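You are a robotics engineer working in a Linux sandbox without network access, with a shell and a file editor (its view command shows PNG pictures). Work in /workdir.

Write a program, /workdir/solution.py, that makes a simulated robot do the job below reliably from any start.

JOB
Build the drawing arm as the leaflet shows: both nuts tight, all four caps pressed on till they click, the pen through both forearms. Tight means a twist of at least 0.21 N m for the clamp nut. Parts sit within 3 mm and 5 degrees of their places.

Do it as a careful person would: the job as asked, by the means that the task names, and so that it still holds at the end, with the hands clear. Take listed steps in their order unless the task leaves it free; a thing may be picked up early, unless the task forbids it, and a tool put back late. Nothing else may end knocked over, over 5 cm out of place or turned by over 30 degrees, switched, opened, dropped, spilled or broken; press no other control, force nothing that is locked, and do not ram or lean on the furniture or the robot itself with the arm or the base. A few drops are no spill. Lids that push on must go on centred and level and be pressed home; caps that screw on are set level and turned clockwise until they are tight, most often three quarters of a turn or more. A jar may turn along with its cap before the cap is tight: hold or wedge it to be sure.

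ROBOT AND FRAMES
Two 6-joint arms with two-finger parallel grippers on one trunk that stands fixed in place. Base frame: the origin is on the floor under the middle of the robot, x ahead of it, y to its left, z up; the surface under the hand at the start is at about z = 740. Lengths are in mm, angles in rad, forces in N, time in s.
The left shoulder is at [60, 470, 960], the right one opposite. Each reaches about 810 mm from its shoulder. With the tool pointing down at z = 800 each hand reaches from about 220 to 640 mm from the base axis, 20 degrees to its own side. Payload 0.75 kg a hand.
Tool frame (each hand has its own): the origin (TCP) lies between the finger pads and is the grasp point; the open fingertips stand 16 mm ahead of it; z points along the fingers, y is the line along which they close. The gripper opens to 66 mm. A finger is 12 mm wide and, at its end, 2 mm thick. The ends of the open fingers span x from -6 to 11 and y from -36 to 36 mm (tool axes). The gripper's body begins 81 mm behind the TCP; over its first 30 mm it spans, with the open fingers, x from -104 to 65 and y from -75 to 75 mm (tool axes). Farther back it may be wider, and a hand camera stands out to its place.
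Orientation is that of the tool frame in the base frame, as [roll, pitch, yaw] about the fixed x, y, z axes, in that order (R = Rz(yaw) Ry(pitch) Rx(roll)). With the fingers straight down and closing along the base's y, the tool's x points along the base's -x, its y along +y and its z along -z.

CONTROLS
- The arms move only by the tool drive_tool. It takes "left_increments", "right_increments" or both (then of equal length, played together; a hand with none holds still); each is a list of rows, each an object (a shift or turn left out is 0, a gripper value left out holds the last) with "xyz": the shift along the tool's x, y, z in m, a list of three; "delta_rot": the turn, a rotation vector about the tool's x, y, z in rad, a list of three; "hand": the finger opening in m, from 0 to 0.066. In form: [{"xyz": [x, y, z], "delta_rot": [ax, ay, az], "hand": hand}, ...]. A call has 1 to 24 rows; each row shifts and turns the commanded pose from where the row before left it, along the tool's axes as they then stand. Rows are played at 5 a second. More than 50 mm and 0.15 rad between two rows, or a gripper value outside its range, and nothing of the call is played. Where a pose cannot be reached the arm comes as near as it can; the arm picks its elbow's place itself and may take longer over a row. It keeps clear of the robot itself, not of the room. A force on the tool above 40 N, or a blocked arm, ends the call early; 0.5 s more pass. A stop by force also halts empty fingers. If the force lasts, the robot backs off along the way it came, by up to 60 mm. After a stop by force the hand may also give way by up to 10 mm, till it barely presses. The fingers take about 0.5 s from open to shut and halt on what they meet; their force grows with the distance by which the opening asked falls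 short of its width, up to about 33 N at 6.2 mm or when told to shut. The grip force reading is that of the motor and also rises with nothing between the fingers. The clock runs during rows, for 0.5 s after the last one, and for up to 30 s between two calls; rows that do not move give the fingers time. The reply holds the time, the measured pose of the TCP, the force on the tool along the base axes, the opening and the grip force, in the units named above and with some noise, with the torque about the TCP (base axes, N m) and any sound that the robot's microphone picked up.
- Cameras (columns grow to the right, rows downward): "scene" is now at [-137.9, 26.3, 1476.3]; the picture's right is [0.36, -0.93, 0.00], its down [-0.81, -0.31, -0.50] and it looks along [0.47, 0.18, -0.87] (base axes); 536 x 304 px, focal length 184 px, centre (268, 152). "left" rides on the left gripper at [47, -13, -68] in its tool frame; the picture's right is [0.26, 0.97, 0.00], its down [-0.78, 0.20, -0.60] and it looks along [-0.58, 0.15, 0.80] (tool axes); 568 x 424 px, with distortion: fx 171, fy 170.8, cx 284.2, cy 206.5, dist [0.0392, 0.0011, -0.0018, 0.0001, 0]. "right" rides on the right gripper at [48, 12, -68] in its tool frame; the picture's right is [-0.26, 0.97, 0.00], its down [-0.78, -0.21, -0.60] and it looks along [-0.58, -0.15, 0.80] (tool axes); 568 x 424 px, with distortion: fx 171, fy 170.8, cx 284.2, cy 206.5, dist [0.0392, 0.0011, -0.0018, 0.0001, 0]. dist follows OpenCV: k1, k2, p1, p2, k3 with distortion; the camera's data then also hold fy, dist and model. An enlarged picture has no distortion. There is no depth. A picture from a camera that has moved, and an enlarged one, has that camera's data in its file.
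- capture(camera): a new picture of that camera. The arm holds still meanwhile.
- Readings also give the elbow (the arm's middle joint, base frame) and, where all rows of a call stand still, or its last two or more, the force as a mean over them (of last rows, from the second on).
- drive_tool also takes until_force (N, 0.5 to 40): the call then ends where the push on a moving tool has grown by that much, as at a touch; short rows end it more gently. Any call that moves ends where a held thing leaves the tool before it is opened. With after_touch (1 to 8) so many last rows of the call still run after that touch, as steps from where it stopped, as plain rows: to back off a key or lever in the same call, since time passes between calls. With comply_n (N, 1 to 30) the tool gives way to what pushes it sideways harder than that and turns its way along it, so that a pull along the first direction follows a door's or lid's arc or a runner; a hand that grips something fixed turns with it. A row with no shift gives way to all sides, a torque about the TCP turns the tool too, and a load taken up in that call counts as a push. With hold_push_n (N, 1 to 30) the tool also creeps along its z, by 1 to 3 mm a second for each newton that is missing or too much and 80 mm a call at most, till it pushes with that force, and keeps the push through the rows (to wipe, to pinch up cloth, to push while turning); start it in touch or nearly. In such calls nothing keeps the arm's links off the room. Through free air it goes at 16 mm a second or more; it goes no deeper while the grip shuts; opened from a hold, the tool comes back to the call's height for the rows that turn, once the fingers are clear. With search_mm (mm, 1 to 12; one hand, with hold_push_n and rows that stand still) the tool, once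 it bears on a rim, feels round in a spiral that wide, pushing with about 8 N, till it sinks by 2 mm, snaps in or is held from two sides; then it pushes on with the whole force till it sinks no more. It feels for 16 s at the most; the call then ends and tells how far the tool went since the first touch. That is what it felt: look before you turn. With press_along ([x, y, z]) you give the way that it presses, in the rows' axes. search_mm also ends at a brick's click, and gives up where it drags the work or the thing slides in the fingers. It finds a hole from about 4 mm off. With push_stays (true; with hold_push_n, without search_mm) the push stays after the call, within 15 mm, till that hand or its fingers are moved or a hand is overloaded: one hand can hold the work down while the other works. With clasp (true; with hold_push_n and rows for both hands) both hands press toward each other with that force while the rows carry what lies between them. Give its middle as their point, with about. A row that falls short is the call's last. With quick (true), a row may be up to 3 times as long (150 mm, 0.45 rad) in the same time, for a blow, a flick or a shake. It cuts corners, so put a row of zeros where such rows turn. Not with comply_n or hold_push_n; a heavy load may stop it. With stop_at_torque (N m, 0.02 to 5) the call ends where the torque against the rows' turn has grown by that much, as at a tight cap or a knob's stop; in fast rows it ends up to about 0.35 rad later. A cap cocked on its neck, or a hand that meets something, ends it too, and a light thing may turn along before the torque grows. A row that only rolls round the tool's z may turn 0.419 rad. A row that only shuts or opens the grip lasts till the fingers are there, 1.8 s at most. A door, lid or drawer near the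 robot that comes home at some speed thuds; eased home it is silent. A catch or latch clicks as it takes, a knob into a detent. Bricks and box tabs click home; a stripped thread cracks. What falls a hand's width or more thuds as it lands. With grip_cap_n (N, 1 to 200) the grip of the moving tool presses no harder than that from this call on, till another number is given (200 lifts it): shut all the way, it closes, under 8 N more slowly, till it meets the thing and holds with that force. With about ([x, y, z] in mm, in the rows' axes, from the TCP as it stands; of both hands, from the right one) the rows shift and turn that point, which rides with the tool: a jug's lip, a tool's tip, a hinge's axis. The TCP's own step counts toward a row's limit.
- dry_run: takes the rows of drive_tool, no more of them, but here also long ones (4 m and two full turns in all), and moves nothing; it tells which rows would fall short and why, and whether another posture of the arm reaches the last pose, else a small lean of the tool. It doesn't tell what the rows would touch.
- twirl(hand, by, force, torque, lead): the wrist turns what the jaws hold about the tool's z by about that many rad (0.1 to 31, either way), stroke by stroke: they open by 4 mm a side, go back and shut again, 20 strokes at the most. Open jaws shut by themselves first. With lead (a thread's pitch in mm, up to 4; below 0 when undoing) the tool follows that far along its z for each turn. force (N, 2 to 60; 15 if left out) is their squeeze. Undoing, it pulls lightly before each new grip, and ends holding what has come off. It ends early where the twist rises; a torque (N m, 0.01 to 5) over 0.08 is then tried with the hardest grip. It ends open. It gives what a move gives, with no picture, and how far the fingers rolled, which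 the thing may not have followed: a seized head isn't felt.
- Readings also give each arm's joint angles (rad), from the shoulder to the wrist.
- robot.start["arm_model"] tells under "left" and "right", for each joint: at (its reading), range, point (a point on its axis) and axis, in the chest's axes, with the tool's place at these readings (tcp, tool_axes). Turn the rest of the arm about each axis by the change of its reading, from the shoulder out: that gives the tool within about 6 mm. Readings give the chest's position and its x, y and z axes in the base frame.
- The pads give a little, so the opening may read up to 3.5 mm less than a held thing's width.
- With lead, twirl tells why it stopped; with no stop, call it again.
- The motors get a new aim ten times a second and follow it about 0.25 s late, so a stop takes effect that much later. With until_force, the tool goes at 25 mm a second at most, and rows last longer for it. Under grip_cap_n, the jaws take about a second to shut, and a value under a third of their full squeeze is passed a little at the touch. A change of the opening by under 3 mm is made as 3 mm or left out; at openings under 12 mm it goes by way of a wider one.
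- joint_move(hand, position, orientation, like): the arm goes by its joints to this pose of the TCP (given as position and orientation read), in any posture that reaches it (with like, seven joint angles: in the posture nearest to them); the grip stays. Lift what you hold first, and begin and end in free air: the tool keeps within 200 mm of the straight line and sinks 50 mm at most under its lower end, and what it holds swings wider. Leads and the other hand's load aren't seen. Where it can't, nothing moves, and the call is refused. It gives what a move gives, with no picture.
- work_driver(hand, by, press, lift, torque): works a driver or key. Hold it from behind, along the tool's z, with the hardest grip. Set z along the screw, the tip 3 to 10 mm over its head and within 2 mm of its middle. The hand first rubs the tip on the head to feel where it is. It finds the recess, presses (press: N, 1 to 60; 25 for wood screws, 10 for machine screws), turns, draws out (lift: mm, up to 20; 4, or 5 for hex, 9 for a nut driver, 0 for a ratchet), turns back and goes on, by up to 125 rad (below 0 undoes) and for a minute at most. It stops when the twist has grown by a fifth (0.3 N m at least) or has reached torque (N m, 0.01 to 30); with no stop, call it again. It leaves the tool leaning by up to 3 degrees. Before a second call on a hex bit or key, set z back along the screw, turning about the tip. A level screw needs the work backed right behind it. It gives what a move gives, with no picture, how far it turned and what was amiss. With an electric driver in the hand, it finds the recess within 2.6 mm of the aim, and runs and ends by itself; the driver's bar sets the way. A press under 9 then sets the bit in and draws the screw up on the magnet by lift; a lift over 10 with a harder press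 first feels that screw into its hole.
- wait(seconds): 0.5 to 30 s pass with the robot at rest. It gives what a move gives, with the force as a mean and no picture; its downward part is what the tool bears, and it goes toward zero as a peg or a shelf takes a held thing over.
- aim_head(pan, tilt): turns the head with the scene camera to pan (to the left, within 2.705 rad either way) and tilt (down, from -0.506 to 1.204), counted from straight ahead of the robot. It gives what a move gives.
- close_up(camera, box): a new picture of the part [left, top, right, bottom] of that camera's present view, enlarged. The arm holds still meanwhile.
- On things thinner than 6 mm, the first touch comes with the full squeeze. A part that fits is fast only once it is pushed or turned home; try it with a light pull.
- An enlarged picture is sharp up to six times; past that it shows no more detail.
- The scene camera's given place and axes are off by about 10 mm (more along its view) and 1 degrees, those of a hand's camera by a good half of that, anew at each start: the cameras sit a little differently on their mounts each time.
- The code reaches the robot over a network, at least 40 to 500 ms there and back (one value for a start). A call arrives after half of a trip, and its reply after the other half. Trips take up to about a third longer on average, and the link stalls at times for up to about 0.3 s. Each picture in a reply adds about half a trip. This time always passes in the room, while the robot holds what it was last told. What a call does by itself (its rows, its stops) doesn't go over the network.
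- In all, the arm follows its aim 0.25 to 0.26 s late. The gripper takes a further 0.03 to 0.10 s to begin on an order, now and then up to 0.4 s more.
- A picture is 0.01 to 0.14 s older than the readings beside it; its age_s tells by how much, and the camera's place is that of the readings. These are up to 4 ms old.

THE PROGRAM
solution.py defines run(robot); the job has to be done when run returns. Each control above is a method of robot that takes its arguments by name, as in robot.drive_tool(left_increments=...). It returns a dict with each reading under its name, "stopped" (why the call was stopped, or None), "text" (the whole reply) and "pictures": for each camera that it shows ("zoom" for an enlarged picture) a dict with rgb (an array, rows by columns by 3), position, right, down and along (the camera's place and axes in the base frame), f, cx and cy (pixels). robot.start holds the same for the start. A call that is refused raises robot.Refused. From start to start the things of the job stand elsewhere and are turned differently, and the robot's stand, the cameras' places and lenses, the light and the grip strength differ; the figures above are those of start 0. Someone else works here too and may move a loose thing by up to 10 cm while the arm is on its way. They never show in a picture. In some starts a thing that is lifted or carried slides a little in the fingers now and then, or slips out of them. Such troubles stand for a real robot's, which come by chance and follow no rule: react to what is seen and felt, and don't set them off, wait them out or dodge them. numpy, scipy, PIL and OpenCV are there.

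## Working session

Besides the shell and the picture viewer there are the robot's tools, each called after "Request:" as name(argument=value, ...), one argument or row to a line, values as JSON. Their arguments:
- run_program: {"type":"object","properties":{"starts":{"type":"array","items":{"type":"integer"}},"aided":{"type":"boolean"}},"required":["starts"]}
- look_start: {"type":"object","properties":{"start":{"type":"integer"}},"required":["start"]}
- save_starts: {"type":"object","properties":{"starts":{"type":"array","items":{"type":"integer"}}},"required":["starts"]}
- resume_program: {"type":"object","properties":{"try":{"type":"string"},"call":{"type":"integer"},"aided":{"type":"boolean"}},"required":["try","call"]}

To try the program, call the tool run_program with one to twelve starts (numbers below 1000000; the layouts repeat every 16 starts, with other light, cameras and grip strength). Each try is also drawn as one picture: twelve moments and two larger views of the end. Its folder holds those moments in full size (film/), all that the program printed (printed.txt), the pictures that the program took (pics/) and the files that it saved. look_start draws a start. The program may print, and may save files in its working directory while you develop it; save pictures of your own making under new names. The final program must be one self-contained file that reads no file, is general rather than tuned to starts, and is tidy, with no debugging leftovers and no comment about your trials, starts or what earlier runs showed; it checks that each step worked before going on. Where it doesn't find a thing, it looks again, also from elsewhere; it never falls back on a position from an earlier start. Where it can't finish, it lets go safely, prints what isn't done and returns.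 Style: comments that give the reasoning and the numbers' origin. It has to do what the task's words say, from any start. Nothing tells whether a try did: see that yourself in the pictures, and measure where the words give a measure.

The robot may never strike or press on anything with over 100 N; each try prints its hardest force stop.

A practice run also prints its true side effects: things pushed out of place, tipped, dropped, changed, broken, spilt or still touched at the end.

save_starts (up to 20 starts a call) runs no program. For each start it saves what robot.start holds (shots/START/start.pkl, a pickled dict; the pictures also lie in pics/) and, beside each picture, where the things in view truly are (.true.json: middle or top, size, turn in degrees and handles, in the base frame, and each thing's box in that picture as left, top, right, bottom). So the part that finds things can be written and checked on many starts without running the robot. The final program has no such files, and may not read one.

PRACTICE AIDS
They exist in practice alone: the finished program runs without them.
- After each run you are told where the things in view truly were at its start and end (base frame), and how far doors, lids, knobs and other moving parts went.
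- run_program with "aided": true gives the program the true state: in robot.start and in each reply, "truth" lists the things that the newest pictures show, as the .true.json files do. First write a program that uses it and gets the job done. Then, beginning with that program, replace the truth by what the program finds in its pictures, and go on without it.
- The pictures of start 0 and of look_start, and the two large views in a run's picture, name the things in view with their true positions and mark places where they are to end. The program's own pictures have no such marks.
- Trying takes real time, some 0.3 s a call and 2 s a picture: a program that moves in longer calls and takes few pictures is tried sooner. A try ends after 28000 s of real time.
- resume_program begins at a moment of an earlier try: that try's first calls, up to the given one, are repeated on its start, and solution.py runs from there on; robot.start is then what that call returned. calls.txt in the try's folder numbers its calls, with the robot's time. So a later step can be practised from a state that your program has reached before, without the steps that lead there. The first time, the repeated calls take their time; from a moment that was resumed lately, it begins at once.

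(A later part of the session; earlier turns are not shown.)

```bash
cd /workdir && cat src/a_geom* src/b_vision*
```

```text
import collections
import functools
import itertools
import math

import cv2
import numpy as np
from scipy.optimize import least_squares
from scipy.spatial.transform import Rotation

# ----------------------------------------------------------------------------------------------
# Poses: 4 x 4 matrices, lengths in mm.
# ----------------------------------------------------------------------------------------------

X, Y, Z = np.eye(3)
inv = np.linalg.inv
rad = np.radians


def norm(v):
    return float(np.linalg.norm(v))


def score_of(found):
    return found[0]


def unit(v):
    return v / np.maximum(np.linalg.norm(v, axis=-1, keepdims=True), 1e-12)


def wrap(angle, period=2 * np.pi):
    return (angle + period / 2) % period - period / 2


def frame(place=(0, 0, 0), axes=np.eye(3)):
    pose = np.eye(4)
    pose[:3, :3], pose[:3, 3] = axes, place
    return pose


def shift(x=0.0, y=0.0, z=0.0):
    return frame((x, y, z))


def turn(vector):
    return frame(axes=cv2.Rodrigues(np.asarray(vector, float))[0])


def flat(x, y, z, yaw=0.0):
    """The pose of something that stands level."""
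    return shift(x, y, z) @ turn(Z * yaw)


def at(pose, points):
    return np.asarray(points, float) @ pose[:3, :3].T + pose[:3, 3]


def yaw_of(pose):
    return float(np.arctan2(pose[1, 0] - pose[0, 1], pose[0, 0] + pose[1, 1]))


def tilt_of(pose):
    return float(np.arccos(np.clip(pose[2, 2], -1, 1)))


def twist(pose):
    """A pose as six numbers: its shift and its rotation vector."""
    return np.r_[pose[:3, 3], Rotation.from_matrix(pose[:3, :3]).as_rotvec()]


def untwist(six):
    return frame(six[:3], Rotation.from_rotvec(six[3:]).as_matrix())


def gap(a, b):
    """The shift and the turn, both in the outer axes, that lead from pose a to pose b."""
    return np.r_[b[:3, 3] - a[:3, 3], Rotation.from_matrix(b[:3, :3] @ a[:3, :3].T).as_rotvec()]


def moved(pose, six):
    """The pose after a shift and a turn about its own origin, both given in the outer axes."""
    return frame(pose[:3, 3] + six[:3], turn(six[3:])[:3, :3] @ pose[:3, :3])


def cross(a, b):
    return np.array([a[1] * b[2] - a[2] * b[1], a[2] * b[0] - a[0] * b[2], a[0] * b[1] - a[1] * b[0]])


def angle_about(axis, a, b):
    """The turn about an axis that brings a as near to b as it can."""
    return math.atan2(axis @ cross(a, b), a @ b - (a @ axis) * (b @ axis))


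def swing(a, b):
    """The shortest turn that takes direction a to direction b."""
    axis = np.cross(a, b)
    return turn(unit(axis) * np.arctan2(norm(axis), a @ b))


# ----------------------------------------------------------------------------------------------
# Shapes: solids that hide things, and edges that a camera can see.
# ----------------------------------------------------------------------------------------------

class Shape:
    """A rigid thing made of convex blocks and upright cylinders, in its own frame."""

    def __init__(self, spacing=1.5):
        self.spacing = spacing
        self.blocks, self.cylinders = [], []
        # One row a sample: point, tangent, the normals of the two faces that meet there, rounding.
        self.edges = np.zeros((0, 13))
        self.pieces = []  # the corners of each solid

    def corners(self):
        return np.vstack(self.pieces)

    def _add(self, points, *rest):
        n = len(points)
        columns = [np.broadcast_to(c, (n, 3)) for c in rest[:3]] + [np.full((n, 1), rest[3])]
        self.edges = np.vstack([self.edges, np.hstack([points] + columns)])

    def line(self, a, b, face1, face2, rounding=0.0):
        a, b = np.asarray(a, float), np.asarray(b, float)
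        n = max(2, int(round(norm(b - a) / self.spacing)))
        steps = (np.arange(n)[:, None] + 0.5) / n
        self._add(a + steps * (b - a), unit(b - a), face1, face2, rounding)
        return self

    def rim(self, x, y, z, radius, up=1, hole=False, rounding=0.0):
        n = max(20, int(2 * np.pi * radius / self.spacing))
        angle = np.arange(n) * 2 * np.pi / n
        out = np.c_[np.cos(angle), np.sin(angle), 0 * angle]
        self._add([x, y, z] + radius * out, np.cross(Z, out), up * Z, -out if hole else out, rounding)
        return self

    def box(self, xs, ys, zs, rounding=0.0, pose=np.eye(4), solid=True):
        limits = np.sort(np.array([xs, ys, zs], float), axis=1)
        axes = pose[:3, :3].T
        for k in range(3):
            i, j = (k + 1) % 3, (k + 2) % 3
            for si in (0, 1):
                for sj in (0, 1):
                    ends = np.zeros((2, 3))
                    ends[:, k] = limits[k] + [rounding, -rounding]
                    ends[:, i], ends[:, j] = limits[i, si], limits[j, sj]
                    self.line(*at(pose, ends), axes[i] * (2 * si - 1), axes[j] * (2 * sj - 1), rounding)
        corners = at(pose, np.array(np.meshgrid(*limits)).reshape(3, -1).T)
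        if solid:
            normals = np.vstack([axes, -axes])
            self.blocks.append((normals, (corners @ normals.T).max(0)))
            self.pieces.append(corners)
        return self

    def taper(self, foot, head):
        """A convex solid between two polygons with as many corners each."""
        corners, n = np.vstack([foot, head]).astype(float), len(foot)
        faces = [list(range(n)), list(range(n, 2 * n))] + [[k, (k + 1) % n, n + (k + 1) % n, n + k] for k in range(n)]
        normals = np.array([np.linalg.svd(corners[f] - corners[f].mean(0))[2][2] for f in faces])
        normals *= np.sign(((np.array([corners[f].mean(0) for f in faces]) - corners.mean(0)) * normals).sum(1))[:, None]
        for i, j in itertools.combinations(range(n + 2), 2):
            shared = sorted(set(faces[i]) & set(faces[j]))
            if len(shared) == 2:
                self.line(*corners[shared], normals[i], normals[j])
        self.blocks.append((normals, (corners @ normals.T).max(0)))
        self.pieces.append(corners)
        return self

    def cylinder(self, x, y, radius, z0, z1, rounding=0.0):
        self.cylinders.append((x, y, radius, z0, z1))
        angle = np.arange(12) * np.pi / 6
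        ring = np.c_[x + radius * np.cos(angle), y + radius * np.sin(angle)]
        self.pieces.append(np.vstack([np.c_[ring, np.full(12, z)] for z in (z0, z1)]))
        return self.rim(x, y, z0, radius, -1, rounding=rounding).rim(x, y, z1, radius, rounding=rounding)

    def join(self, other, edges=True):
        self.blocks += other.blocks
        self.cylinders += other.cylinders
        self.pieces += other.pieces
        self.edges = np.vstack([self.edges, other.edges]) if edges else self.edges
        return self

    def holds(self, points, margin):
        """Whether any of the points lies in this shape, grown by the margin."""
        for normals, offsets in self.blocks:
            if (points @ normals.T < offsets + margin).all(1).any():
                return True
        for x, y, radius, z0, z1 in self.cylinders:
            if ((np.hypot(points[:, 0] - x, points[:, 1] - y) < radius + margin)
                    & (points[:, 2] > z0 - margin) & (points[:, 2] < z1 + margin)).any():
                return True
        return False

    def hides(self, points, eye, margin):
        """Which points this shape, grown by the margin, hides from the eye (all in its frame)."""
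        way = eye - points
        hidden = np.zeros(len(points), bool)
        with np.errstate(divide='ignore', invalid='ignore'):
            for normals, offsets in self.blocks:
                rate = way @ normals.T + 1e-12
                t = (offsets + margin - points @ normals.T) / rate
                hidden |= np.where(rate < 0, t, 0).max(1).clip(0) < np.where(rate > 0, t, 1).min(1).clip(None, 1)
            for x, y, radius, z0, z1 in self.cylinders:
                off = points[:, :2] - [x, y]
                a, b = (way[:, :2] ** 2).sum(1) + 1e-12, (off * way[:, :2]).sum(1)
                root = np.sqrt(b * b - a * ((off ** 2).sum(1) - (radius + margin) ** 2))
                ends = np.sort((np.array([z0 - margin, z1 + margin]) - points[:, 2:]) / (way[:, 2:] + 1e-12))
                hidden |= (np.maximum((-b - root) / a, ends[:, 0]).clip(0)
                           < np.minimum((-b + root) / a, ends[:, 1]).clip(None, 1))
        return hidden

    def seen_edges(self, eye):
        """The edge samples that face the eye: points, tangents, and whether each is on the outline."""
        point, tangent, face1, face2 = np.split(self.edges[:, :12], 4, axis=1)
        rounding = self.edges[:, 12:]
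        sight = unit(eye - point)
        front1, front2 = (face1 * sight).sum(1) > 0.03, (face2 * sight).sum(1) > 0.03
        outline = front1 ^ front2
        middle = unit(face1 + face2)
        across = unit(np.cross(tangent, sight))
        flip = np.where((across * middle).sum(1, keepdims=True) < 0, -1, 1)
        # A rounded edge shows where the line of sight grazes it, or else at its middle.
        point = point - rounding * (face1 + face2 - np.where(outline[:, None], across * flip, middle))
        keep = front1 | front2
        points, tangents, outlines = [point[keep]], [(tangent * flip)[keep]], [outline[keep]]
        for x, y, radius, z0, z1 in self.cylinders:
            off = eye[:2] - [x, y]
            n = int((z1 - z0) / self.spacing)
            if norm(off) > radius and n > 1:
                for side in (1, -1):
                    angle = np.arctan2(off[1], off[0]) + side * np.arccos(radius / norm(off))
                    height = z0 + (np.arange(n) + 0.5) / n * (z1 - z0)
                    points.append(np.c_[np.full((n, 2), [x, y] + radius * np.array([np.cos(angle), np.sin(angle)])),
                                        height])
                    tangents.append(np.tile(side * Z, (n, 1)))
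                    outlines.append(np.ones(n, bool))
        point, tangent, outline = np.vstack(points), np.vstack(tangents), np.concatenate(outlines)
        keep = ~self.hides(point, eye, -0.45)
        return point[keep], tangent[keep], outline[keep]
# ----------------------------------------------------------------------------------------------
# Pictures, and fitting shapes to the edges in them.
# ----------------------------------------------------------------------------------------------

class View:
    """One enlarged (so undistorted) picture with its camera's pose."""

    def __init__(self, picture, gain=1.0):
        self.rgb, self.gain = picture['rgb'], gain
        self.f, self.centre = picture['f'], np.array([picture['cx'], picture['cy']])
        self.size = np.array(self.rgb.shape[1::-1])
        self.pose = camera_pose(picture)
        self.smooth = cv2.GaussianBlur(self.rgb.astype(np.float32), (0, 0), 0.8)
        self.blockers = []  # (shape, pose, margin) of what rides with the camera
        self.responses = {}

    def pixels(self, points):
        """Pixel places of points given in the camera's frame."""
        return self.centre + self.f * points[..., :2] / np.maximum(points[..., 2:], 1.0)

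    def project(self, points):
        return self.pixels(at(inv(self.pose), points))

    def rays(self, pixel):
        pixel = np.asarray(pixel, float)
        return np.concatenate([(pixel - self.centre) / self.f, np.ones_like(pixel[..., :1])], -1) @ self.pose[:3, :3].T

    def shows(self, pixel, shape, pose):
        """Which pixels look at a shape."""
        eye = self.pose[:3, 3]
        return shape.hides(at(inv(pose), eye + 3000 * self.rays(pixel)), at(inv(pose), eye), 0)

    def on_level(self, pixel, height):
        """Where the rays through these pixels meet a level plane."""
        way = self.rays(pixel)
        return self.pose[:3, 3] + way * (height - self.pose[2, 3]) / way[..., 2:]

    def inside(self, pixel, margin=3):
        return ((pixel > margin) & (pixel < self.size - 1 - margin)).all(-1)

    def sample(self, pixel, image=None):
        pixel = pixel.astype(np.float32)
        return cv2.remap(self.smooth if image is None else image, pixel[..., 0], pixel[..., 1],
                         cv2.INTER_LINEAR, borderMode=cv2.BORDER_REPLICATE)

    def hsv(self):
        return cv2.cvtColor((self.smooth * self.gain / 255).astype(np.float32), cv2.COLOR_RGB2HSV)

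    def painted(self, *paints):
        """Which pixels show one of these paints."""
        if paints not in self.responses:
            hue, saturation, value = np.moveaxis(self.hsv, 2, 0)
            self.responses[paints] = np.any([((hue - h0) % 360 <= h1 - h0) & (saturation >= s0) & (saturation <= s1)
                                             & (value >= v0) & (value <= v1)
                                             for h0, h1, s0, s1, v0, v1 in paints], 0).astype(np.uint8)
        return self.responses[paints]


def camera_pose(picture):
    axes = np.array([picture['right'], picture['down'], picture['along']]).T
    return frame(picture['position'], Rotation.from_matrix(axes).as_matrix())


def edge_samples(view, shape, pose, blockers=()):
    """Visible edge samples: points in the shape's frame, pixels, outward pixel normals, outline flags."""
    to_camera = inv(view.pose) @ pose
    point, tangent, outline = shape.seen_edges(inv(to_camera)[:3, 3])
    seen = at(to_camera, point)
    pixel = view.pixels(seen)
    along = view.pixels(at(to_camera, point + 0.1 * tangent)) - pixel
    # An edge that points nearly at the camera is too short in the picture to be measured.
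    keep = view.inside(pixel) & (seen[:, 2] > 10) & (np.linalg.norm(along, axis=1) > 0.025 * view.f / seen[:, 2])
    for other, other_pose, margin in [*view.blockers, *blockers]:
        index = np.flatnonzero(keep)
        keep[index] = ~other.hides(at(inv(other_pose) @ pose, point[index]),
                                   at(inv(other_pose), view.pose[:3, 3]), margin)
    normal = unit(along[:, ::-1] * [-1, 1])
    return point[keep], pixel[keep], normal[keep], outline[keep]


def edge_candidates(view, pixel, normal, reach):
    """The four clearest colour steps along each normal: their offsets (px) and strengths (0 to 1)."""
    offsets = np.arange(-reach - 2, reach + 3, 1.0)
    line = pixel[:, None] + offsets[:, None] * normal[:, None]
    side = normal[:, None, ::-1] * [1, -1]
    colour = sum(view.sample(line + k * side) for k in (-1.5, 0, 1.5)) / 3
    step = np.linalg.norm(colour[:, 2:] - colour[:, :-2], axis=2)
    # Steps in a dark place are smaller, so they are measured against the brightness there.
    contrast = step / (colour[:, 1:-1].mean(2) + 40)
    a, b, c = step[:, :-2], step[:, 1:-1], step[:, 2:]
    peak = (b > a) & (b >= c)
    strength = np.where(peak, contrast[:, 1:-1], 0)
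    place = offsets[2:-2] + 0.5 * (a - c) / np.minimum(a - 2 * b + c, -1e-6)
    best = np.argsort(-strength, axis=1)[:, :4]
    strength = np.take_along_axis(strength, best, 1)
    return np.take_along_axis(place, best, 1), np.clip((strength - 0.03) / 0.15, 0, 1)


def fit(sights, pose, spread, reaches=(8, 4, 3), prior=None):
    """Refines the pose of a rigid group so that its edges lie on the pictures' edges.

    sights: (view, shape, the shape's pose in the group, blockers) for each shape and picture.
    spread: the doubt of the prior pose along and about the group's axes (mm, rad).
    Returns the pose, the share of the edge samples that found an edge within about a pixel, and
    the information (inverse covariance) of the pose in the group's axes.
    """
    prior = pose if prior is None else prior
    stiffness = np.diag(1 / np.square(np.maximum(spread, 1e-5)))
    share, hessian = 0.0, stiffness
    for reach in reaches:
        matches = []
        for view, shape, offset, blockers in sights:
            point, pixel, normal, _ = edge_samples(view, shape, pose @ offset, blockers)
            if len(point):
                matches.append((view, at(offset, point), pixel, normal) + edge_candidates(view, pixel, normal, reach))
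        if not matches:
            return pose, 0.0, stiffness
        for width in np.geomspace(max(reach / 2, 1.0), max(reach / 5, 0.6), 5):
            hessian, gradient = stiffness.copy(), stiffness @ twist(inv(pose) @ prior)
            hits = []
            for view, point, pixel, normal, place, strength in matches:
                to_camera = inv(view.pose) @ pose
                seen = at(to_camera, point)
                miss = place - ((view.pixels(seen) - pixel) * normal).sum(1, keepdims=True)
                weight = strength * np.exp(-0.5 * (miss / width) ** 2)
                hits.append(((strength > 0.05) & (np.abs(miss) < 1.3)).any(1))
                weight /= weight.sum(1, keepdims=True) + 0.15
                slope = np.c_[normal, -(normal * seen[:, :2]).sum(1) / seen[:, 2]] * view.f / seen[:, 2:]
                slope = slope @ to_camera[:3, :3]
                jacobian = np.c_[slope, np.cross(point, slope)]
                # Neighbouring samples share their errors, so each counts as if good to 2 px only.
                hessian += jacobian.T @ (jacobian * weight.sum(1, keepdims=True)) / (2 * max(width, 1)) ** 2
                gradient += jacobian.T @ (weight * miss).sum(1) / (2 * max(width, 1)) ** 2
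            pose = pose @ untwist(np.linalg.solve(hessian, gradient))
            share = float(np.concatenate(hits).mean())
    return pose, share, hessian


def edge_maps(view, step):
    """For eight directions, how clear an edge of that direction lies at or next to each pixel (0 to 1)."""
    if step not in view.responses:
        small = cv2.resize(view.smooth, None, fx=1 / step, fy=1 / step, interpolation=cv2.INTER_AREA)
        across, down = (cv2.Sobel(small, -1, *order) / 4 for order in ((1, 0), (0, 1)))
        maps = []
        for angle in np.arange(8) * np.pi / 8:
            c, s = math.cos(angle), math.sin(angle)
            response = np.linalg.norm(c * across + s * down, axis=2) - np.linalg.norm(c * down - s * across, axis=2)
            response = cv2.dilate(np.clip(response / (small.mean(2) + 40) / 0.2, 0, 1), np.ones((3, 3)))
            maps.append(np.pad(cv2.GaussianBlur(response, (0, 0), 1.2), 64))
        view.responses[step] = maps
    return view.responses[step]


def slide(view, shape, pose, reach, blockers=(), level=True):
    """Shifts a shape across the picture, by up to reach mm, to where it lies best on edges: (score, pose).

    It keeps its height, or with level false its distance from the camera.
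    """
    _, pixel, normal, _ = edge_samples(view, shape, pose, blockers)
    if len(pixel) < 10:
        return 0.0, pose
    depth = at(inv(view.pose) @ pose, shape.corners.mean(0))[2]
    step = 1 if np.ptp(pixel, axis=0).max() < 60 else 2
    n = int(np.clip(reach * view.f / depth / step, 1, 60))
    maps, every = edge_maps(view, step), len(pixel) // 300 + 1
    sector = np.round(np.arctan2(normal[:, 1], normal[:, 0]) * 8 / np.pi).astype(int) % 8
    corner = np.round((pixel + 0.5) / step - 0.5).astype(int) + 64 - n
    score = np.mean([maps[k][v:v + 2 * n + 1, u:u + 2 * n + 1] for k, (u, v) in zip(sector[::every], corner[::every])], 0)
    v, u = np.unravel_index(score.argmax(), score.shape)
    move = view.pose[:3, :2] @ [u - n, v - n] * step * depth / view.f
    sight = unit(at(pose, shape.corners.mean(0)) + move - view.pose[:3, 3])
    if level and sight[2] < -0.2:
        move -= sight * move[2] / sight[2]
    return float(score.max()), frame(move) @ pose


def stitch(pictures):
    """One picture from enlarged ones that a camera took without moving."""
    f = min(picture['f'] for picture in pictures)
    spans = np.array([(np.array([[0, 0], p['rgb'].shape[1::-1]]) - [p['cx'], p['cy']]) * f / p['f'] for p in pictures])
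    centre, size = -spans[:, 0].min(0), (spans[:, 1].max(0) - spans[:, 0].min(0)).astype(int)
    rgb = np.zeros((size[1], size[0], 3), np.uint8)
    for p in pictures:
        scale = f / p['f']
        warp = np.c_[scale * np.eye(2), centre - scale * np.array([p['cx'], p['cy']])]
        cv2.warpAffine(p['rgb'], warp, tuple(size), rgb, borderMode=cv2.BORDER_TRANSPARENT)
    return {**pictures[0], 'rgb': rgb, 'f': f, 'cx': centre[0], 'cy': centre[1]}
```

```bash
cd /workdir && cat src/c_kit* src/d_arm*
```

```text
# ----------------------------------------------------------------------------------------------
# The kit. Sizes were measured on close-ups of the parts. A part's frame has z up as it is built
# in, with the origin on its underside, on the axis of the hole that it is put on by.
# The base's frame has its origin under the plate's middle and x toward the studs.
# ----------------------------------------------------------------------------------------------

TABLE, MAT = 740.0, 750.0          # the table's top, and that of the mat which the kit lies on
STUD = np.array([67.0, 57.2])      # the left stud; the right side mirrors the left one
POCKET = np.array([52.7, 30.1])    # the left pocket's middle
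SLATE_X = -76.2                    # the middle between the slate's guides
SHAFT_X = -10.0                    # a servo's shaft, from the servo's middle
UPPER, FORE = 65.0, 105.0          # from joint to joint on an upper arm and on a forearm


def base_shape():
    shape = Shape().box((-117.5, 117.5), (-100, 100), (2, 10), 0.8).box((90, 114), (-40, 40), (10, 22), 1.5)
    for side in (1, -1):
        x, y = STUD * [1, side]
        shape.cylinder(x, y, 7, 10, 45.2).cylinder(x, y, 4, 45.2, 68.1).rim(x, y, 69, 3)
        pocket = shift(*POCKET * [1, side])
        shape.box((-23.4, 23.4), (-13.35, 13.35), (10, 22), 0.3, pocket, solid=False)
        for k in (1, -1):
            shape.line(*at(pocket, [(-20.4, k * 10.4, 22), (20.4, k * 10.4, 22)]), Z, -k * Y)
            shape.line(*at(pocket, [(k * 20.4, -10.4, 22), (k * 20.4, 10.4, 22)]), Z, -k * X)
            shape.join(Shape().box((-23.4, 23.4), (k * 10.4, k * 13.35), (10, 22), 0, pocket), edges=False)
            shape.join(Shape().box((k * 20.4, k * 23.4), (-13.35, 13.35), (10, 22), 0, pocket), edges=False)
            shape.box((SLATE_X + k * 28.8, SLATE_X + k * 33.8), (side * 30.2, side * 50), (10, 14), 0.3)
        shape.box((SLATE_X - 20, SLATE_X + 20), (side * 55.9, side * 60.9), (10, 14), 0.3)
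    return shape


def servo_shape():
    def square(half, z):
        return at(flat(SHAFT_X, 0, z, np.pi / 4), [(half, half, 0), (-half, half, 0), (-half, -half, 0), (half, -half, 0)])

    shape = Shape(1).box((-20, 20), (-10, 10), (0, 36), 1)
    shape.join(Shape().cylinder(SHAFT_X, 0, 7.5, 36, 38), edges=False)  # black on black
    shape.taper(square(3.7, 38), square(3.7, 51.1)).taper(square(3.7, 51.1), square(2.85, 52))
    shape.cylinder(SHAFT_X, 0, 2.85, 52, 59).rim(SHAFT_X, 0, 60, 1.85)
    for z, k in itertools.product((14.3, 25.3), (1, -1)):  # the purple band
        shape.line((-19, k * 10, z), (19, k * 10, z), k * Y, k * Y).line((k * 20, -9, z), (k * 20, 9, z), k * X, k * X)
    return shape


def upper_arm_shape():
    shape = Shape(1).box((-9, 9), (-9, 9), (0, 14), 0.3).box((9, UPPER), (-9, 9), (0, 8), 0.6)
    shape.cylinder(UPPER, 0, 9, 0, 8, 0.5).cylinder(UPPER, 0, 4, 8, 34.8).rim(UPPER, 0, 36, 2.8)
    for k in range(4):
        a, b, inward = at(turn(Z * k * np.pi / 2), [(3.9, -3.9, 14), (3.9, 3.9, 14), -X])
        shape.line(a, b, Z, inward)
    return shape


def forearm_shape(foot):
    shape = Shape(1).box((5, FORE - 8), (-7, 7), (0, 10), 0.8)
    shape.cylinder(0, 0, 9, 0, 10, 0.4).cylinder(FORE, 0, 11, 0, 10, 0.4)
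    shape.rim(0, 0, 10, 4.2, hole=True, rounding=0.3).rim(FORE, 0, 10, 6, hole=True, rounding=0.3)
    return shape.cylinder(82.4, 0, 2.4, -40, 0, 0.8) if foot else shape


def cap_shape(radius):
    shape = Shape(1).cylinder(0, 0, radius, 0, 10.8).rim(0, 0, 7.6, radius).rim(0, 0, 0, 3.5, -1, hole=True)
    shape.pieces[0] = np.vstack([shape.pieces[0], [0, 0, 13]])  # the dome's top
    return shape


def bush_shape(radius, hole, low, high, rounding):
    shape = Shape(1).cylinder(0, 0, radius, low, high, rounding)
    return shape.rim(0, 0, high, hole, hole=True, rounding=rounding).rim(0, 0, low, hole, -1, True, rounding)


def bar_shape():
    shape = Shape(1).box((-70, 70), (-9, 9), (0, 8), 0.4)
    return shape.rim(STUD[1], 0, 8, 4.6, hole=True).rim(-STUD[1], 0, 8, 4.6, hole=True)


def pen_shape():
    shape = Shape(1).cylinder(0, 0, 5.5, 12, 105, 1.0)
    shape.pieces.append(np.zeros((1, 3)))  # the tip
    return shape


BASE = base_shape()
MAT_SHAPE = Shape(6).box((-187, 172), (-430, 430), (-10, 0))  # in the frame of the base as it first stands
LEAFLET = Shape().box((192, 400), (-230, 230), (0, 300)).corners  # in the same frame, with room to spare

# Paints: hue (degrees), saturation and value, each from and to, with the mat's colour scaled to MAT_COLOUR.
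MAT_COLOUR = np.array([105.0, 125.0, 140.0])
TEAL, PURPLE, GREEN = (160, 198, 0.43, 1, 0.2, 9), (250, 295, 0.3, 1, 0.15, 9), (105, 155, 0.3, 1, 0.15, 9)
YELLOW, ORANGE, RED = (40, 62, 0.55, 1, 0.35, 9), (14, 33, 0.55, 1, 0.35, 9), (340, 372, 0.4, 1, 0.2, 9)
BLUE, BLACK, BRASS = (208, 235, 0.5, 1, 0.25, 9), (0, 360, 0, 0.3, 0, 0.43), (30, 62, 0.5, 1, 0.12, 9)
WHITE, GREY = (0, 360, 0, 0.16, 0.6, 9), (0, 360, 0, 0.14, 0.3, 9)

UPRIGHT, OVER = np.eye(4), turn(X * np.pi)
SIDES = [turn(X * np.pi / 2), turn(-X * np.pi / 2)]
ENDS = [turn(Y * np.pi / 2), turn(-Y * np.pi / 2)]


class Kind:
    """What is known about one kind of part.

    rests: the ways it can lie. fold: how many turns about its z look alike (24 for round parts).
    grips: (middle of the pads, line of closing, width, cost). stand: (height it is kept at, the stand's shape).
    marks: (paint, points that show it) to find the part by, where that is not simply its one paint at its middle.
    """

    def __init__(self, name, count, shape, paints, rests, fold, grips, stand=None, marks=()):
        self.name, self.count, self.shape, self.paints = name, count, shape, paints
        self.rests, self.fold, self.grips, self.stand, self.marks = rests, fold, grips, stand, marks
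        self.middle = (shape.corners.min(0) + shape.corners.max(0)) / 2
        self.radius = float(np.linalg.norm(shape.corners - self.middle, axis=1).max())
        self.alike = [turn(Z * 2 * np.pi * k / fold) for k in range(fold)]

    def lying(self, rest, x, y, level, yaw):
        """Its pose when it lies on a level with its middle at x, y."""
        pose = turn(Z * yaw) @ rest
        return frame([*([x, y] - at(pose, self.middle)[:2]), level - at(pose, self.shape.corners)[:, 2].min()]) @ pose


def along(places, height, width, best):
    """Grips across a long part; the farther from the best place, the more a push turns it in the fingers."""
    return [((x, 0, height), Y, width, abs(x - best) / 60) for x in places]


FOREARM_GRIPS = along([22, 38, 54, 70], 5.5, 14, 0) + [((0, 0, 5.5), turn(Z * a)[:3, 1], 18, abs(a)) for a in (0, -0.2, 0.2, -0.4, 0.4)]


def sleepers(places, length):
    shape = Shape(3)
    for x in places:
        shape.box((x - 5, x + 5), (-length / 2, length / 2), (-8, -0.5))
    return 8.0, shape


SERVO = Kind('servo', 2, servo_shape(), [PURPLE, BLACK, BRASS], [UPRIGHT] + SIDES + ENDS, 1,
             along([0, 8], 20, 20, 0) + [((0, 0, 20), X, 40, 0.2), ((0, 0, 27), X, 40, 0.4), ((0, 0, 27), Y, 20, 0.4), ((8, 0, 27), Y, 20, 0.5)],
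             marks=[(BRASS, [(SHAFT_X, 0, z) for z in (43, 47, 51, 55)]),
                    (PURPLE, [(k * x, k * y, 20) for x, y in ((20, 0), (10, 10), (-10, 10)) for k in (1, -1)])])
SLATE = Kind('slate', 1, Shape().box((-55, 55), (-28, 28), (0, 6), 0.6), [WHITE], [UPRIGHT], 2,
             along([0, -12, 12], 5.5, 56, 0), sleepers((-35, 35), 68))
BAR = Kind('clamp bar', 1, bar_shape(), [GREY], [UPRIGHT], 2, along([0, -15, 15, -44, 44], 5.5, 18, 0), sleepers((-30, 30), 32))
NUT = Kind('nut', 2, bush_shape(14, 4.4, 2, 14, 0), [PURPLE], [UPRIGHT, SIDES[0]], 24, [((0, 0, 6.5), Y, 28, 0)])
UPPER_ARM = Kind('upper arm', 2, upper_arm_shape(), [YELLOW], [UPRIGHT, turn(Y * 0.33) @ OVER] + SIDES, 1,
                 along([0], 7, 18, 0) + along([18, 32, 46], 5.5, 18, 0) + [((UPPER, 0, 25), X, 8, 1.5)])
SHAFT_CAP = Kind('shaft cap', 2, cap_shape(9), [GREEN], [UPRIGHT, OVER, SIDES[0]], 24, [((0, 0, 6.5), Y, 18, 0)])
RING = Kind('ring', 2, bush_shape(9, 4.2, 0, 10, 0.4), [WHITE], [UPRIGHT, SIDES[0]], 24, [((0, 0, 5.5), Y, 18, 0)])
FOOTED = Kind('footed forearm', 1, forearm_shape(True), [BLUE], [UPRIGHT, OVER] + SIDES, 1,
              FOREARM_GRIPS + [((82.4, 0, -22), X, 4.8, 1.5)],
              (40.0, Shape(3).cylinder(0, 0, 8, -40, -0.5).cylinder(0, 0, 3.5, -0.5, 10)))
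PLAIN = Kind('plain forearm', 1, forearm_shape(False), [ORANGE], [UPRIGHT], 1,
             FOREARM_GRIPS, sleepers((23, 83), 32))
ELBOW_CAP = Kind('elbow cap', 2, cap_shape(7.5), [RED], [UPRIGHT, OVER, SIDES[0]], 24, [((0, 0, 6.5), Y, 15, 0)])
PEN = Kind('pen', 1, pen_shape(), [GREEN], [UPRIGHT, SIDES[0]], 24, [((0, 0, 88), Y, 11, 0), ((0, 0, 76), Y, 11, 0.3)],
           (0.0, Shape(3).box((-17, 17), (-17, 17), (0, 36))), [(GREEN, [(0, 0, z) for z in (45, 70, 95)])])
KINDS = [SERVO, SLATE, BAR, NUT, UPPER_ARM, SHAFT_CAP, RING, FOOTED, PLAIN, ELBOW_CAP, PEN]


@functools.lru_cache(None)
def fingers_shape(opening):
    """Both fingers in the tool's frame: a wedge at the tip, and a thicker root behind it."""
    shape = Shape(2)
    for side in (1, -1):
        def section(z, x0, x1, thickness):
            inner, outer = side * (opening / 2 + 0.2), side * (opening / 2 + 0.2 + thickness)
            return [(x0, inner, z), (x1, inner, z), (x1, outer, z), (x0, outer, z)]
        shape.taper(section(16, -1.6, 8.2, 2.5), section(-35, -11.3, 21.2, 13.7))
        shape.taper(section(-35, -11.3, 27, 15), section(-55, -16, 31, 20))
        shape.taper(section(-55, -16, 31, 20), section(-81, -20, 22, 20))
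    return shape


# The gripper's body within the bounds that the robot's description gives: the fingers' rail, the
# bracket on the -x side, and the hand's camera on its stalk.
PALM_BOXES = [((-25, 25), (-79, 79), (-115, -81)), ((-104, -25), (-26, 26), (-150, -83)),
              ((25, 64), (-26, 26), (-95, -58)), ((-45, 45), (-45, 45), (-230, -115))]
PALM = functools.reduce(lambda shape, box: shape.box(*box), PALM_BOXES, Shape(5))
PALM_POINTS = np.array([point for box in PALM_BOXES
                        for point in itertools.product(*(np.linspace(a, b, int((b - a) / 14) + 2) for a, b in box))
                        if any(value in ends for value, ends in zip(point, box))])
PAD = np.array([3.4, 0, 12])  # the point of the pads that a part is gripped at
# ----------------------------------------------------------------------------------------------
# The arms.
# ----------------------------------------------------------------------------------------------

DOWN = frame(axes=np.diag([-1.0, 1.0, -1.0]))  # fingers down, closing along y, camera on the robot's side
STRETCH = 585.0  # most from shoulder to wrist; fully stretched (606) friction reads as a 40 N load
TURNING = [0, 1, 3, 4, 5, 6]  # the third of the seven listed joints is a dummy


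class Trouble(Exception):
    """A step did not work out."""


class Chain:
    """An arm's six joints (waist, shoulder, elbow, roll, pitch, twist), from the robot's arm model."""

    def __init__(self, model, chest):
        self.home = np.array(model['at'])[TURNING]
        self.range = np.array(model['range'])[TURNING]
        self.points = at(chest, np.array(model['point'])[TURNING])
        self.axes = unit(np.array(model['axis'])[TURNING] @ chest[:3, :3].T)
        self.tool = chest @ frame(model['tcp'], Rotation.from_matrix(np.array(model['tool_axes']).T).as_matrix())
        self.shoulder, elbow, wrist = self.points[[1, 2, 4]]
        self.upper, self.lower = elbow - self.shoulder, wrist - elbow
        self.wrist_in_tool = at(inv(self.tool), wrist)

    def forward(self, angles):
        """The tool's pose, and how its place and turn (base axes) change with each joint."""
        pose, points, axes = np.eye(4), [], []
        for point, axis, angle in zip(self.points, self.axes, angles - self.home):
            points.append(at(pose, point))
            axes.append(pose[:3, :3] @ axis)
            spin = turn(axis * angle)[:3, :3]
            pose = pose @ frame(point - spin @ point, spin)
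        pose = pose @ self.tool
        return pose, np.hstack([np.cross(axes, pose[:3, 3] - points), axes]).T

    def stretch(self, pose):
        return norm(at(pose, self.wrist_in_tool) - self.shoulder)

    def inverse(self, pose):
        """The joint angles for a pose. The model's axes meet only nearly; a second pass takes out what that leaves."""
        angles = self.rough_inverse(pose)
        return angles + wrap(angles - self.rough_inverse(self.forward(angles)[0]))

    def rough_inverse(self, pose):
        """Closed form, with the elbow up and the wrist bent the way it is at the start."""
        axes, change = self.axes, np.zeros(6)
        way = at(pose, self.wrist_in_tool) - self.shoulder
        change[0] = angle_about(axes[0], self.upper + self.lower, way)
        spin = turn(axes[0] * change[0])[:3, :3]
        a, b = norm(self.upper), norm(self.lower)
        bend = angle_about(axes[2], self.upper, self.lower)
        change[2] = math.copysign(math.acos(np.clip((way @ way - a * a - b * b) / (2 * a * b), -1, 1)), bend) - bend
        elbow = turn(axes[2] * change[2])[:3, :3]
        change[1] = angle_about(axes[1], self.upper + elbow @ self.lower, way @ spin)
        rest = (spin @ turn(axes[1] * change[1])[:3, :3] @ elbow).T @ pose[:3, :3]
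        change[3] = angle_about(axes[3], self.tool[:3, 2], rest[:, 2])
        rest = turn(-axes[3] * change[3])[:3, :3] @ rest
        change[4] = angle_about(axes[4], self.tool[:3, 2], rest[:, 2])
        rest = turn(-axes[4] * change[4])[:3, :3] @ rest
        change[5] = angle_about(axes[5], self.tool[:3, 0], rest[:, 0])
        return wrap(self.home + change)


class Link:
    """The robot, and its newest reply."""

    def __init__(self, robot):
        self.robot, self.reply = robot, robot.start

    def call(self, name, **arguments):
        reply = getattr(self.robot, name)(**arguments)
        self.reply = {**self.reply, **reply}
        return reply


class Arm:
    """One arm, steered in true poses: it allows for its readings' errors and for its joints' friction."""

    # Joint stiffness (N mm / rad), from how far each joint lags its aim when the tool presses.
    STIFFNESS = np.array([80, 260, 240, 25, 100, 15]) * 1e3
    USUAL_LAG = np.array([[-3, -3, 0, -2, -3, -3], [3, 36, 12, 2, 3, 3]]) * 1e-3

    def __init__(self, link, side):
        self.link, self.side, self.sign = link, side, 1 if side == 'left' else -1
        start = link.robot.start
        self.chain = Chain(start['arm_model'][side], frame(start['chest position'], np.array(start['chest axes']).T))
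        self.lens = start['pictures'][side]
        self.given_mount = inv(self.read()) @ camera_pose(self.lens)
        # What the calibration finds: where the arm's foot and camera sit, and each joint's zero.
        self.foot, self.mount, self.zero = np.eye(4), self.given_mount, np.zeros(6)
        # Friction: where each joint comes to rest, less its aim, after turning up and after turning down.
        self.lag = self.USUAL_LAG.copy()
        self.aim = self.read()
        self.gain = 1.0  # for the camera's colours
        self.load = None  # (part, its pose in the tool's frame) while the hand holds something
        self.gripped = None  # the opening on that part

    def read(self):
        reply = self.link.reply
        return frame(reply[self.side + '_position'], Rotation.from_euler('xyz', reply[self.side + '_orientation']).as_matrix())

    @property
    def angles(self):
        return self.chain.inverse(self.read())

    @property
    def opening(self):
        return self.link.reply[self.side + '_opening']

    @property
    def pose(self):
        return self.pose_at(self.angles)

    @property
    def offset(self):
        """How far the shoulder truly is from where the robot believes it."""
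        return at(self.foot, self.chain.shoulder) - self.chain.shoulder

    def pose_at(self, angles):
        return self.foot @ self.chain.forward(angles + self.zero)[0]

    def angles_for(self, pose):
        return self.chain.inverse(inv(self.foot) @ pose) - self.zero

    def strain(self, pose):
        """How near a pose is to the arm's limits: 0 at ease, 1 at a limit, more beyond."""
        pose = frame(-self.offset) @ pose
        stretch = (self.chain.stretch(pose) - STRETCH) / 60 + 1
        if stretch > 1:
            return stretch
        angles = self.chain.rough_inverse(pose)
        room = np.minimum(angles - self.chain.range[:, 0], self.chain.range[:, 1] - angles).min()
        # A straight wrist, or a forearm rolled far over, makes small moves of the tool large ones of the joints.
        return max(0.0, stretch, 1.25 - room / 0.4, 2 - angles[4] / 0.35, abs(angles[3]) / 0.6 - 1.5)

    def play(self, aims, opening=None, **options):
        """Sends aims (as read) to the robot, one a row, with more rows between them where they lie far apart."""
        rows, last = [], self.aim
        for aim in aims:
            way = gap(last, aim)
            count = int(max(norm(way[:3]) / 48, norm(way[3:]) / 0.145)) + 1
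            for pose in [moved(last, way * (k + 1) / count) for k in range(count)]:
                step = twist(inv(last) @ pose)
                rows.append({'xyz': (step[:3] / 1000).tolist(), 'delta_rot': step[3:].tolist()})
                last = pose
        if opening is not None:
            rows[0]['hand'] = float(np.clip(opening, 0, 66)) / 1000
        self.send(rows, last, **options)

    def send(self, rows, last, **options):
        for first in range(0, len(rows), 24):
            reply = self.link.call('drive_tool', **{self.side + '_increments': rows[first:first + 24]}, **options)
            if reply['stopped']:
                self.sync(self.angles)
                raise Trouble(f'the {self.side} arm was stopped: {reply["stopped"]}')
        self.aim = last
        if self.gripped and abs(self.opening - self.gripped) > 1.5:
            raise Trouble(f'the {self.load[0].kind.name} has slipped')

    def follow(self, path, rest=1, learn=0.0, **options):
        """Runs through joint angles, aiming each joint past its goal by as much as its friction holds it back."""
        aims, last, sense = [], self.angles, np.zeros(6)
        for angles in path:
            sense = np.where(np.abs(angles - last) > 4e-4, np.sign(angles - last), sense)
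            last = np.where(np.abs(angles - last) > 4e-4, angles, last)
            # The shoulder's friction grows with the weight's lever; its lag is kept for a lever of 500 mm.
            scale = np.array([1, np.clip(abs(self.chain.forward(angles)[1][2, 1]) / 500, 0.6, 1.15), 1, 1, 1, 1])
            aims.append(self.chain.forward(angles - scale * (self.lag.mean(0) + sense * (self.lag[0] - self.lag[1]) / 2))[0])
        self.play(aims + aims[-1:] * rest, **options)
        if learn:
            # Near full reach a hair's breadth at the tool is a large turn of the elbow; that teaches nothing.
            lever = self.chain.forward(path[-1])[1] * np.repeat([1, 400], 3)[:, None]
            miss = np.linalg.solve(lever.T @ lever + 40 ** 2 * np.eye(6), lever.T @ lever @ (self.angles - path[-1]))
            self.lag += learn * np.clip(miss / scale, -0.012, 0.012) * [sense > 0, sense < 0]
            self.lag = np.clip(self.lag, self.USUAL_LAG - 0.025, self.USUAL_LAG + 0.025)

    def nudge(self, changes, rest=0, **options):
        """Changes the joints' present aims, which keeps whatever allowance for friction they already hold."""
        aim = self.chain.inverse(self.aim)
        aims = [self.chain.forward(aim + change)[0] for change in changes]
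        self.play(aims + aims[-1:] * rest, **options)

    def sink(self, start, depth, step=2.0, **options):
        """Goes on straight down after settling at start."""
        first = self.angles_for(start)
        self.nudge([angles - first for angles in self.line(start, shift(z=-depth) @ start, step)], **options)

    def winding(self, force, point):
        """How far the joints' aims must lead for a point of the tool to push down with a force."""
        pose, jacobian = self.chain.forward(self.angles)
        return jacobian.T @ np.r_[-force * Z, cross(pose[:3, :3] @ point, -force * Z)] / self.STIFFNESS

    def line(self, a, b, step):
        way = gap(a, b)
        count = int(max(norm(way[:3]), norm(way[3:]) * 250) / step) + 1
        return [self.angles_for(moved(a, way * (k + 1) / count)) for k in range(count)]

    def glide(self, pose, step=12.0, **options):
        """A straight move, at so many mm a row."""
        self.follow(self.line(self.pose, pose, step), **options)

    def drop_in(self, pose, learn):
        """Comes down onto a pose so that every joint arrives turning the way that a further descent turns it."""
        angles = self.angles_for(pose)
        back = self.angles_for(shift(z=6) @ pose) - angles
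        back = np.where(back < -2e-3, -1, 1) * np.maximum(np.abs(back), [0.005, 0.008, 0.008, 0.008, 0.008, 0.008])
        self.follow([angles + share * back for share in (1.3, 1.3, 1, 0.6, 0.25, 0)], learn=learn)

    def settle(self, pose, tolerance, point=PAD):
        """Drops in until a point of the tool is that near its goal sideways; the arm's scatter is about 0.5 mm."""
        for count, learn in enumerate((0.7, 0.6, 0.5, 0.4, 0.4, 0.4, 0.4, 0.4)):
            self.drop_in(pose, learn)
            miss = at(pose, point) - at(self.pose, point)
            if max(norm(miss[:2]), abs(miss[2]) / 3, 40 * norm(gap(self.pose, pose)[3:])) < tolerance * (1 + 0.12 * count):
                break
            if count >= 2 and miss[2] < -5:
                raise Trouble(f'something is under the {self.side} hand')
        say('settled', count + 1, miss)
        return miss

    def grip(self, opening, **options):
        """Moves the fingers alone."""
        self.gripped = None
        self.play([self.aim] * 3, opening, **options)

    def roll(self, angle, step=0.41, rest=1):
        """Turns the last joint alone; more than zero is clockwise as seen from behind the hand."""
        count = int(abs(angle) / step) + 1
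        self.send([{'delta_rot': [0, 0, angle / count]}] * count + [{}] * rest, self.aim @ turn(Z * angle))

    def feel(self, force, width):
        """Lets the robot feel round for a hole while it pushes straight down. Its aim is unknown after that."""
        reply = self.link.call('drive_tool', **{self.side + '_increments': [{}] * 2}, hold_push_n=force, search_mm=width,
                               press_along=(-self.aim[2, :3]).tolist())
        say('felt', reply['stopped'], heard(reply))
        self.sync(self.angles)

    def arc(self, first, last):
        """A way by the joints, at a brisk pace."""
        count = int((np.abs(last - first) / [0.07, 0.07, 0.09, 0.14, 0.14, 0.14]).max()) + 1
        return [first + (last - first) * (k + 1) / count for k in range(count)]

    def swing_to(self, angles, **options):
        self.follow(self.arc(self.angles, angles), **options)

    def raised(self, pose, height):
        """A pose taken up to a height, and drawn in toward the shoulder as far as that needs."""
        pose = shift(z=max(height - pose[2, 3], 0)) @ pose
        inward = unit((self.chain.shoulder - at(pose, self.chain.wrist_in_tool)) * [1, 1, 0])
        while self.chain.stretch(frame(-self.offset) @ pose) > STRETCH + 3:
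            pose = frame(2 * inward) @ pose
        return pose

    def sync(self, angles):
        """Goes to joint angles by an absolute order, after which the robot's aim is known exactly."""
        self.aim = self.chain.forward(angles)[0]
        self.link.call('joint_move', hand=self.side, position=self.aim[:3, 3].tolist(),
                       orientation=Rotation.from_matrix(self.aim[:3, :3]).as_euler('xyz').tolist(),
                       like=np.insert(angles, 2, 0).tolist())

    def look(self, points, margin=0.0):
        """An enlarged picture from the hand's camera that takes in these points, with its true pose."""
        box = zoom_box(self.lens, at(inv(self.pose @ self.mount), points), margin)
        view = View(self.link.call('close_up', camera=self.side, box=box)['pictures']['zoom'], self.gain)
        view.angles = self.chain.inverse(view.pose @ inv(self.given_mount))
        tool = self.pose_at(view.angles)
        view.pose, view.tool = tool @ self.mount, tool
        # Round a part the opening reads about 1.2 mm short.
        view.blockers = [(fingers_shape(round(self.opening + (1.2 if self.load else 0))), tool, 0.0)]
        return view


def zoom_box(lens, points, margin):
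    """The part of a camera's picture that holds these points (camera frame) with a margin (mm) round them."""
    size = np.array(lens['rgb'].shape[1::-1])
    depth = np.maximum(points[:, 2:], 20)
    ray = points[:, :2] / depth
    pixel = ray * (1 + lens.get('dist', [0])[0] * (ray ** 2).sum(1, keepdims=True)) * lens['f'] + [lens['cx'], lens['cy']]
    low = (pixel - margin * lens['f'] / depth).min(0).clip(0, size)
    high = (pixel + margin * lens['f'] / depth).max(0).clip(0, size)
    half = size * np.clip(((high - low) / size).max(), 1 / 6, 1) / 2  # past six times a picture gains nothing
    middle = np.clip((low + high) / 2, half, size - half)
    return [int(v) for v in np.r_[middle - half, middle + half]]
```

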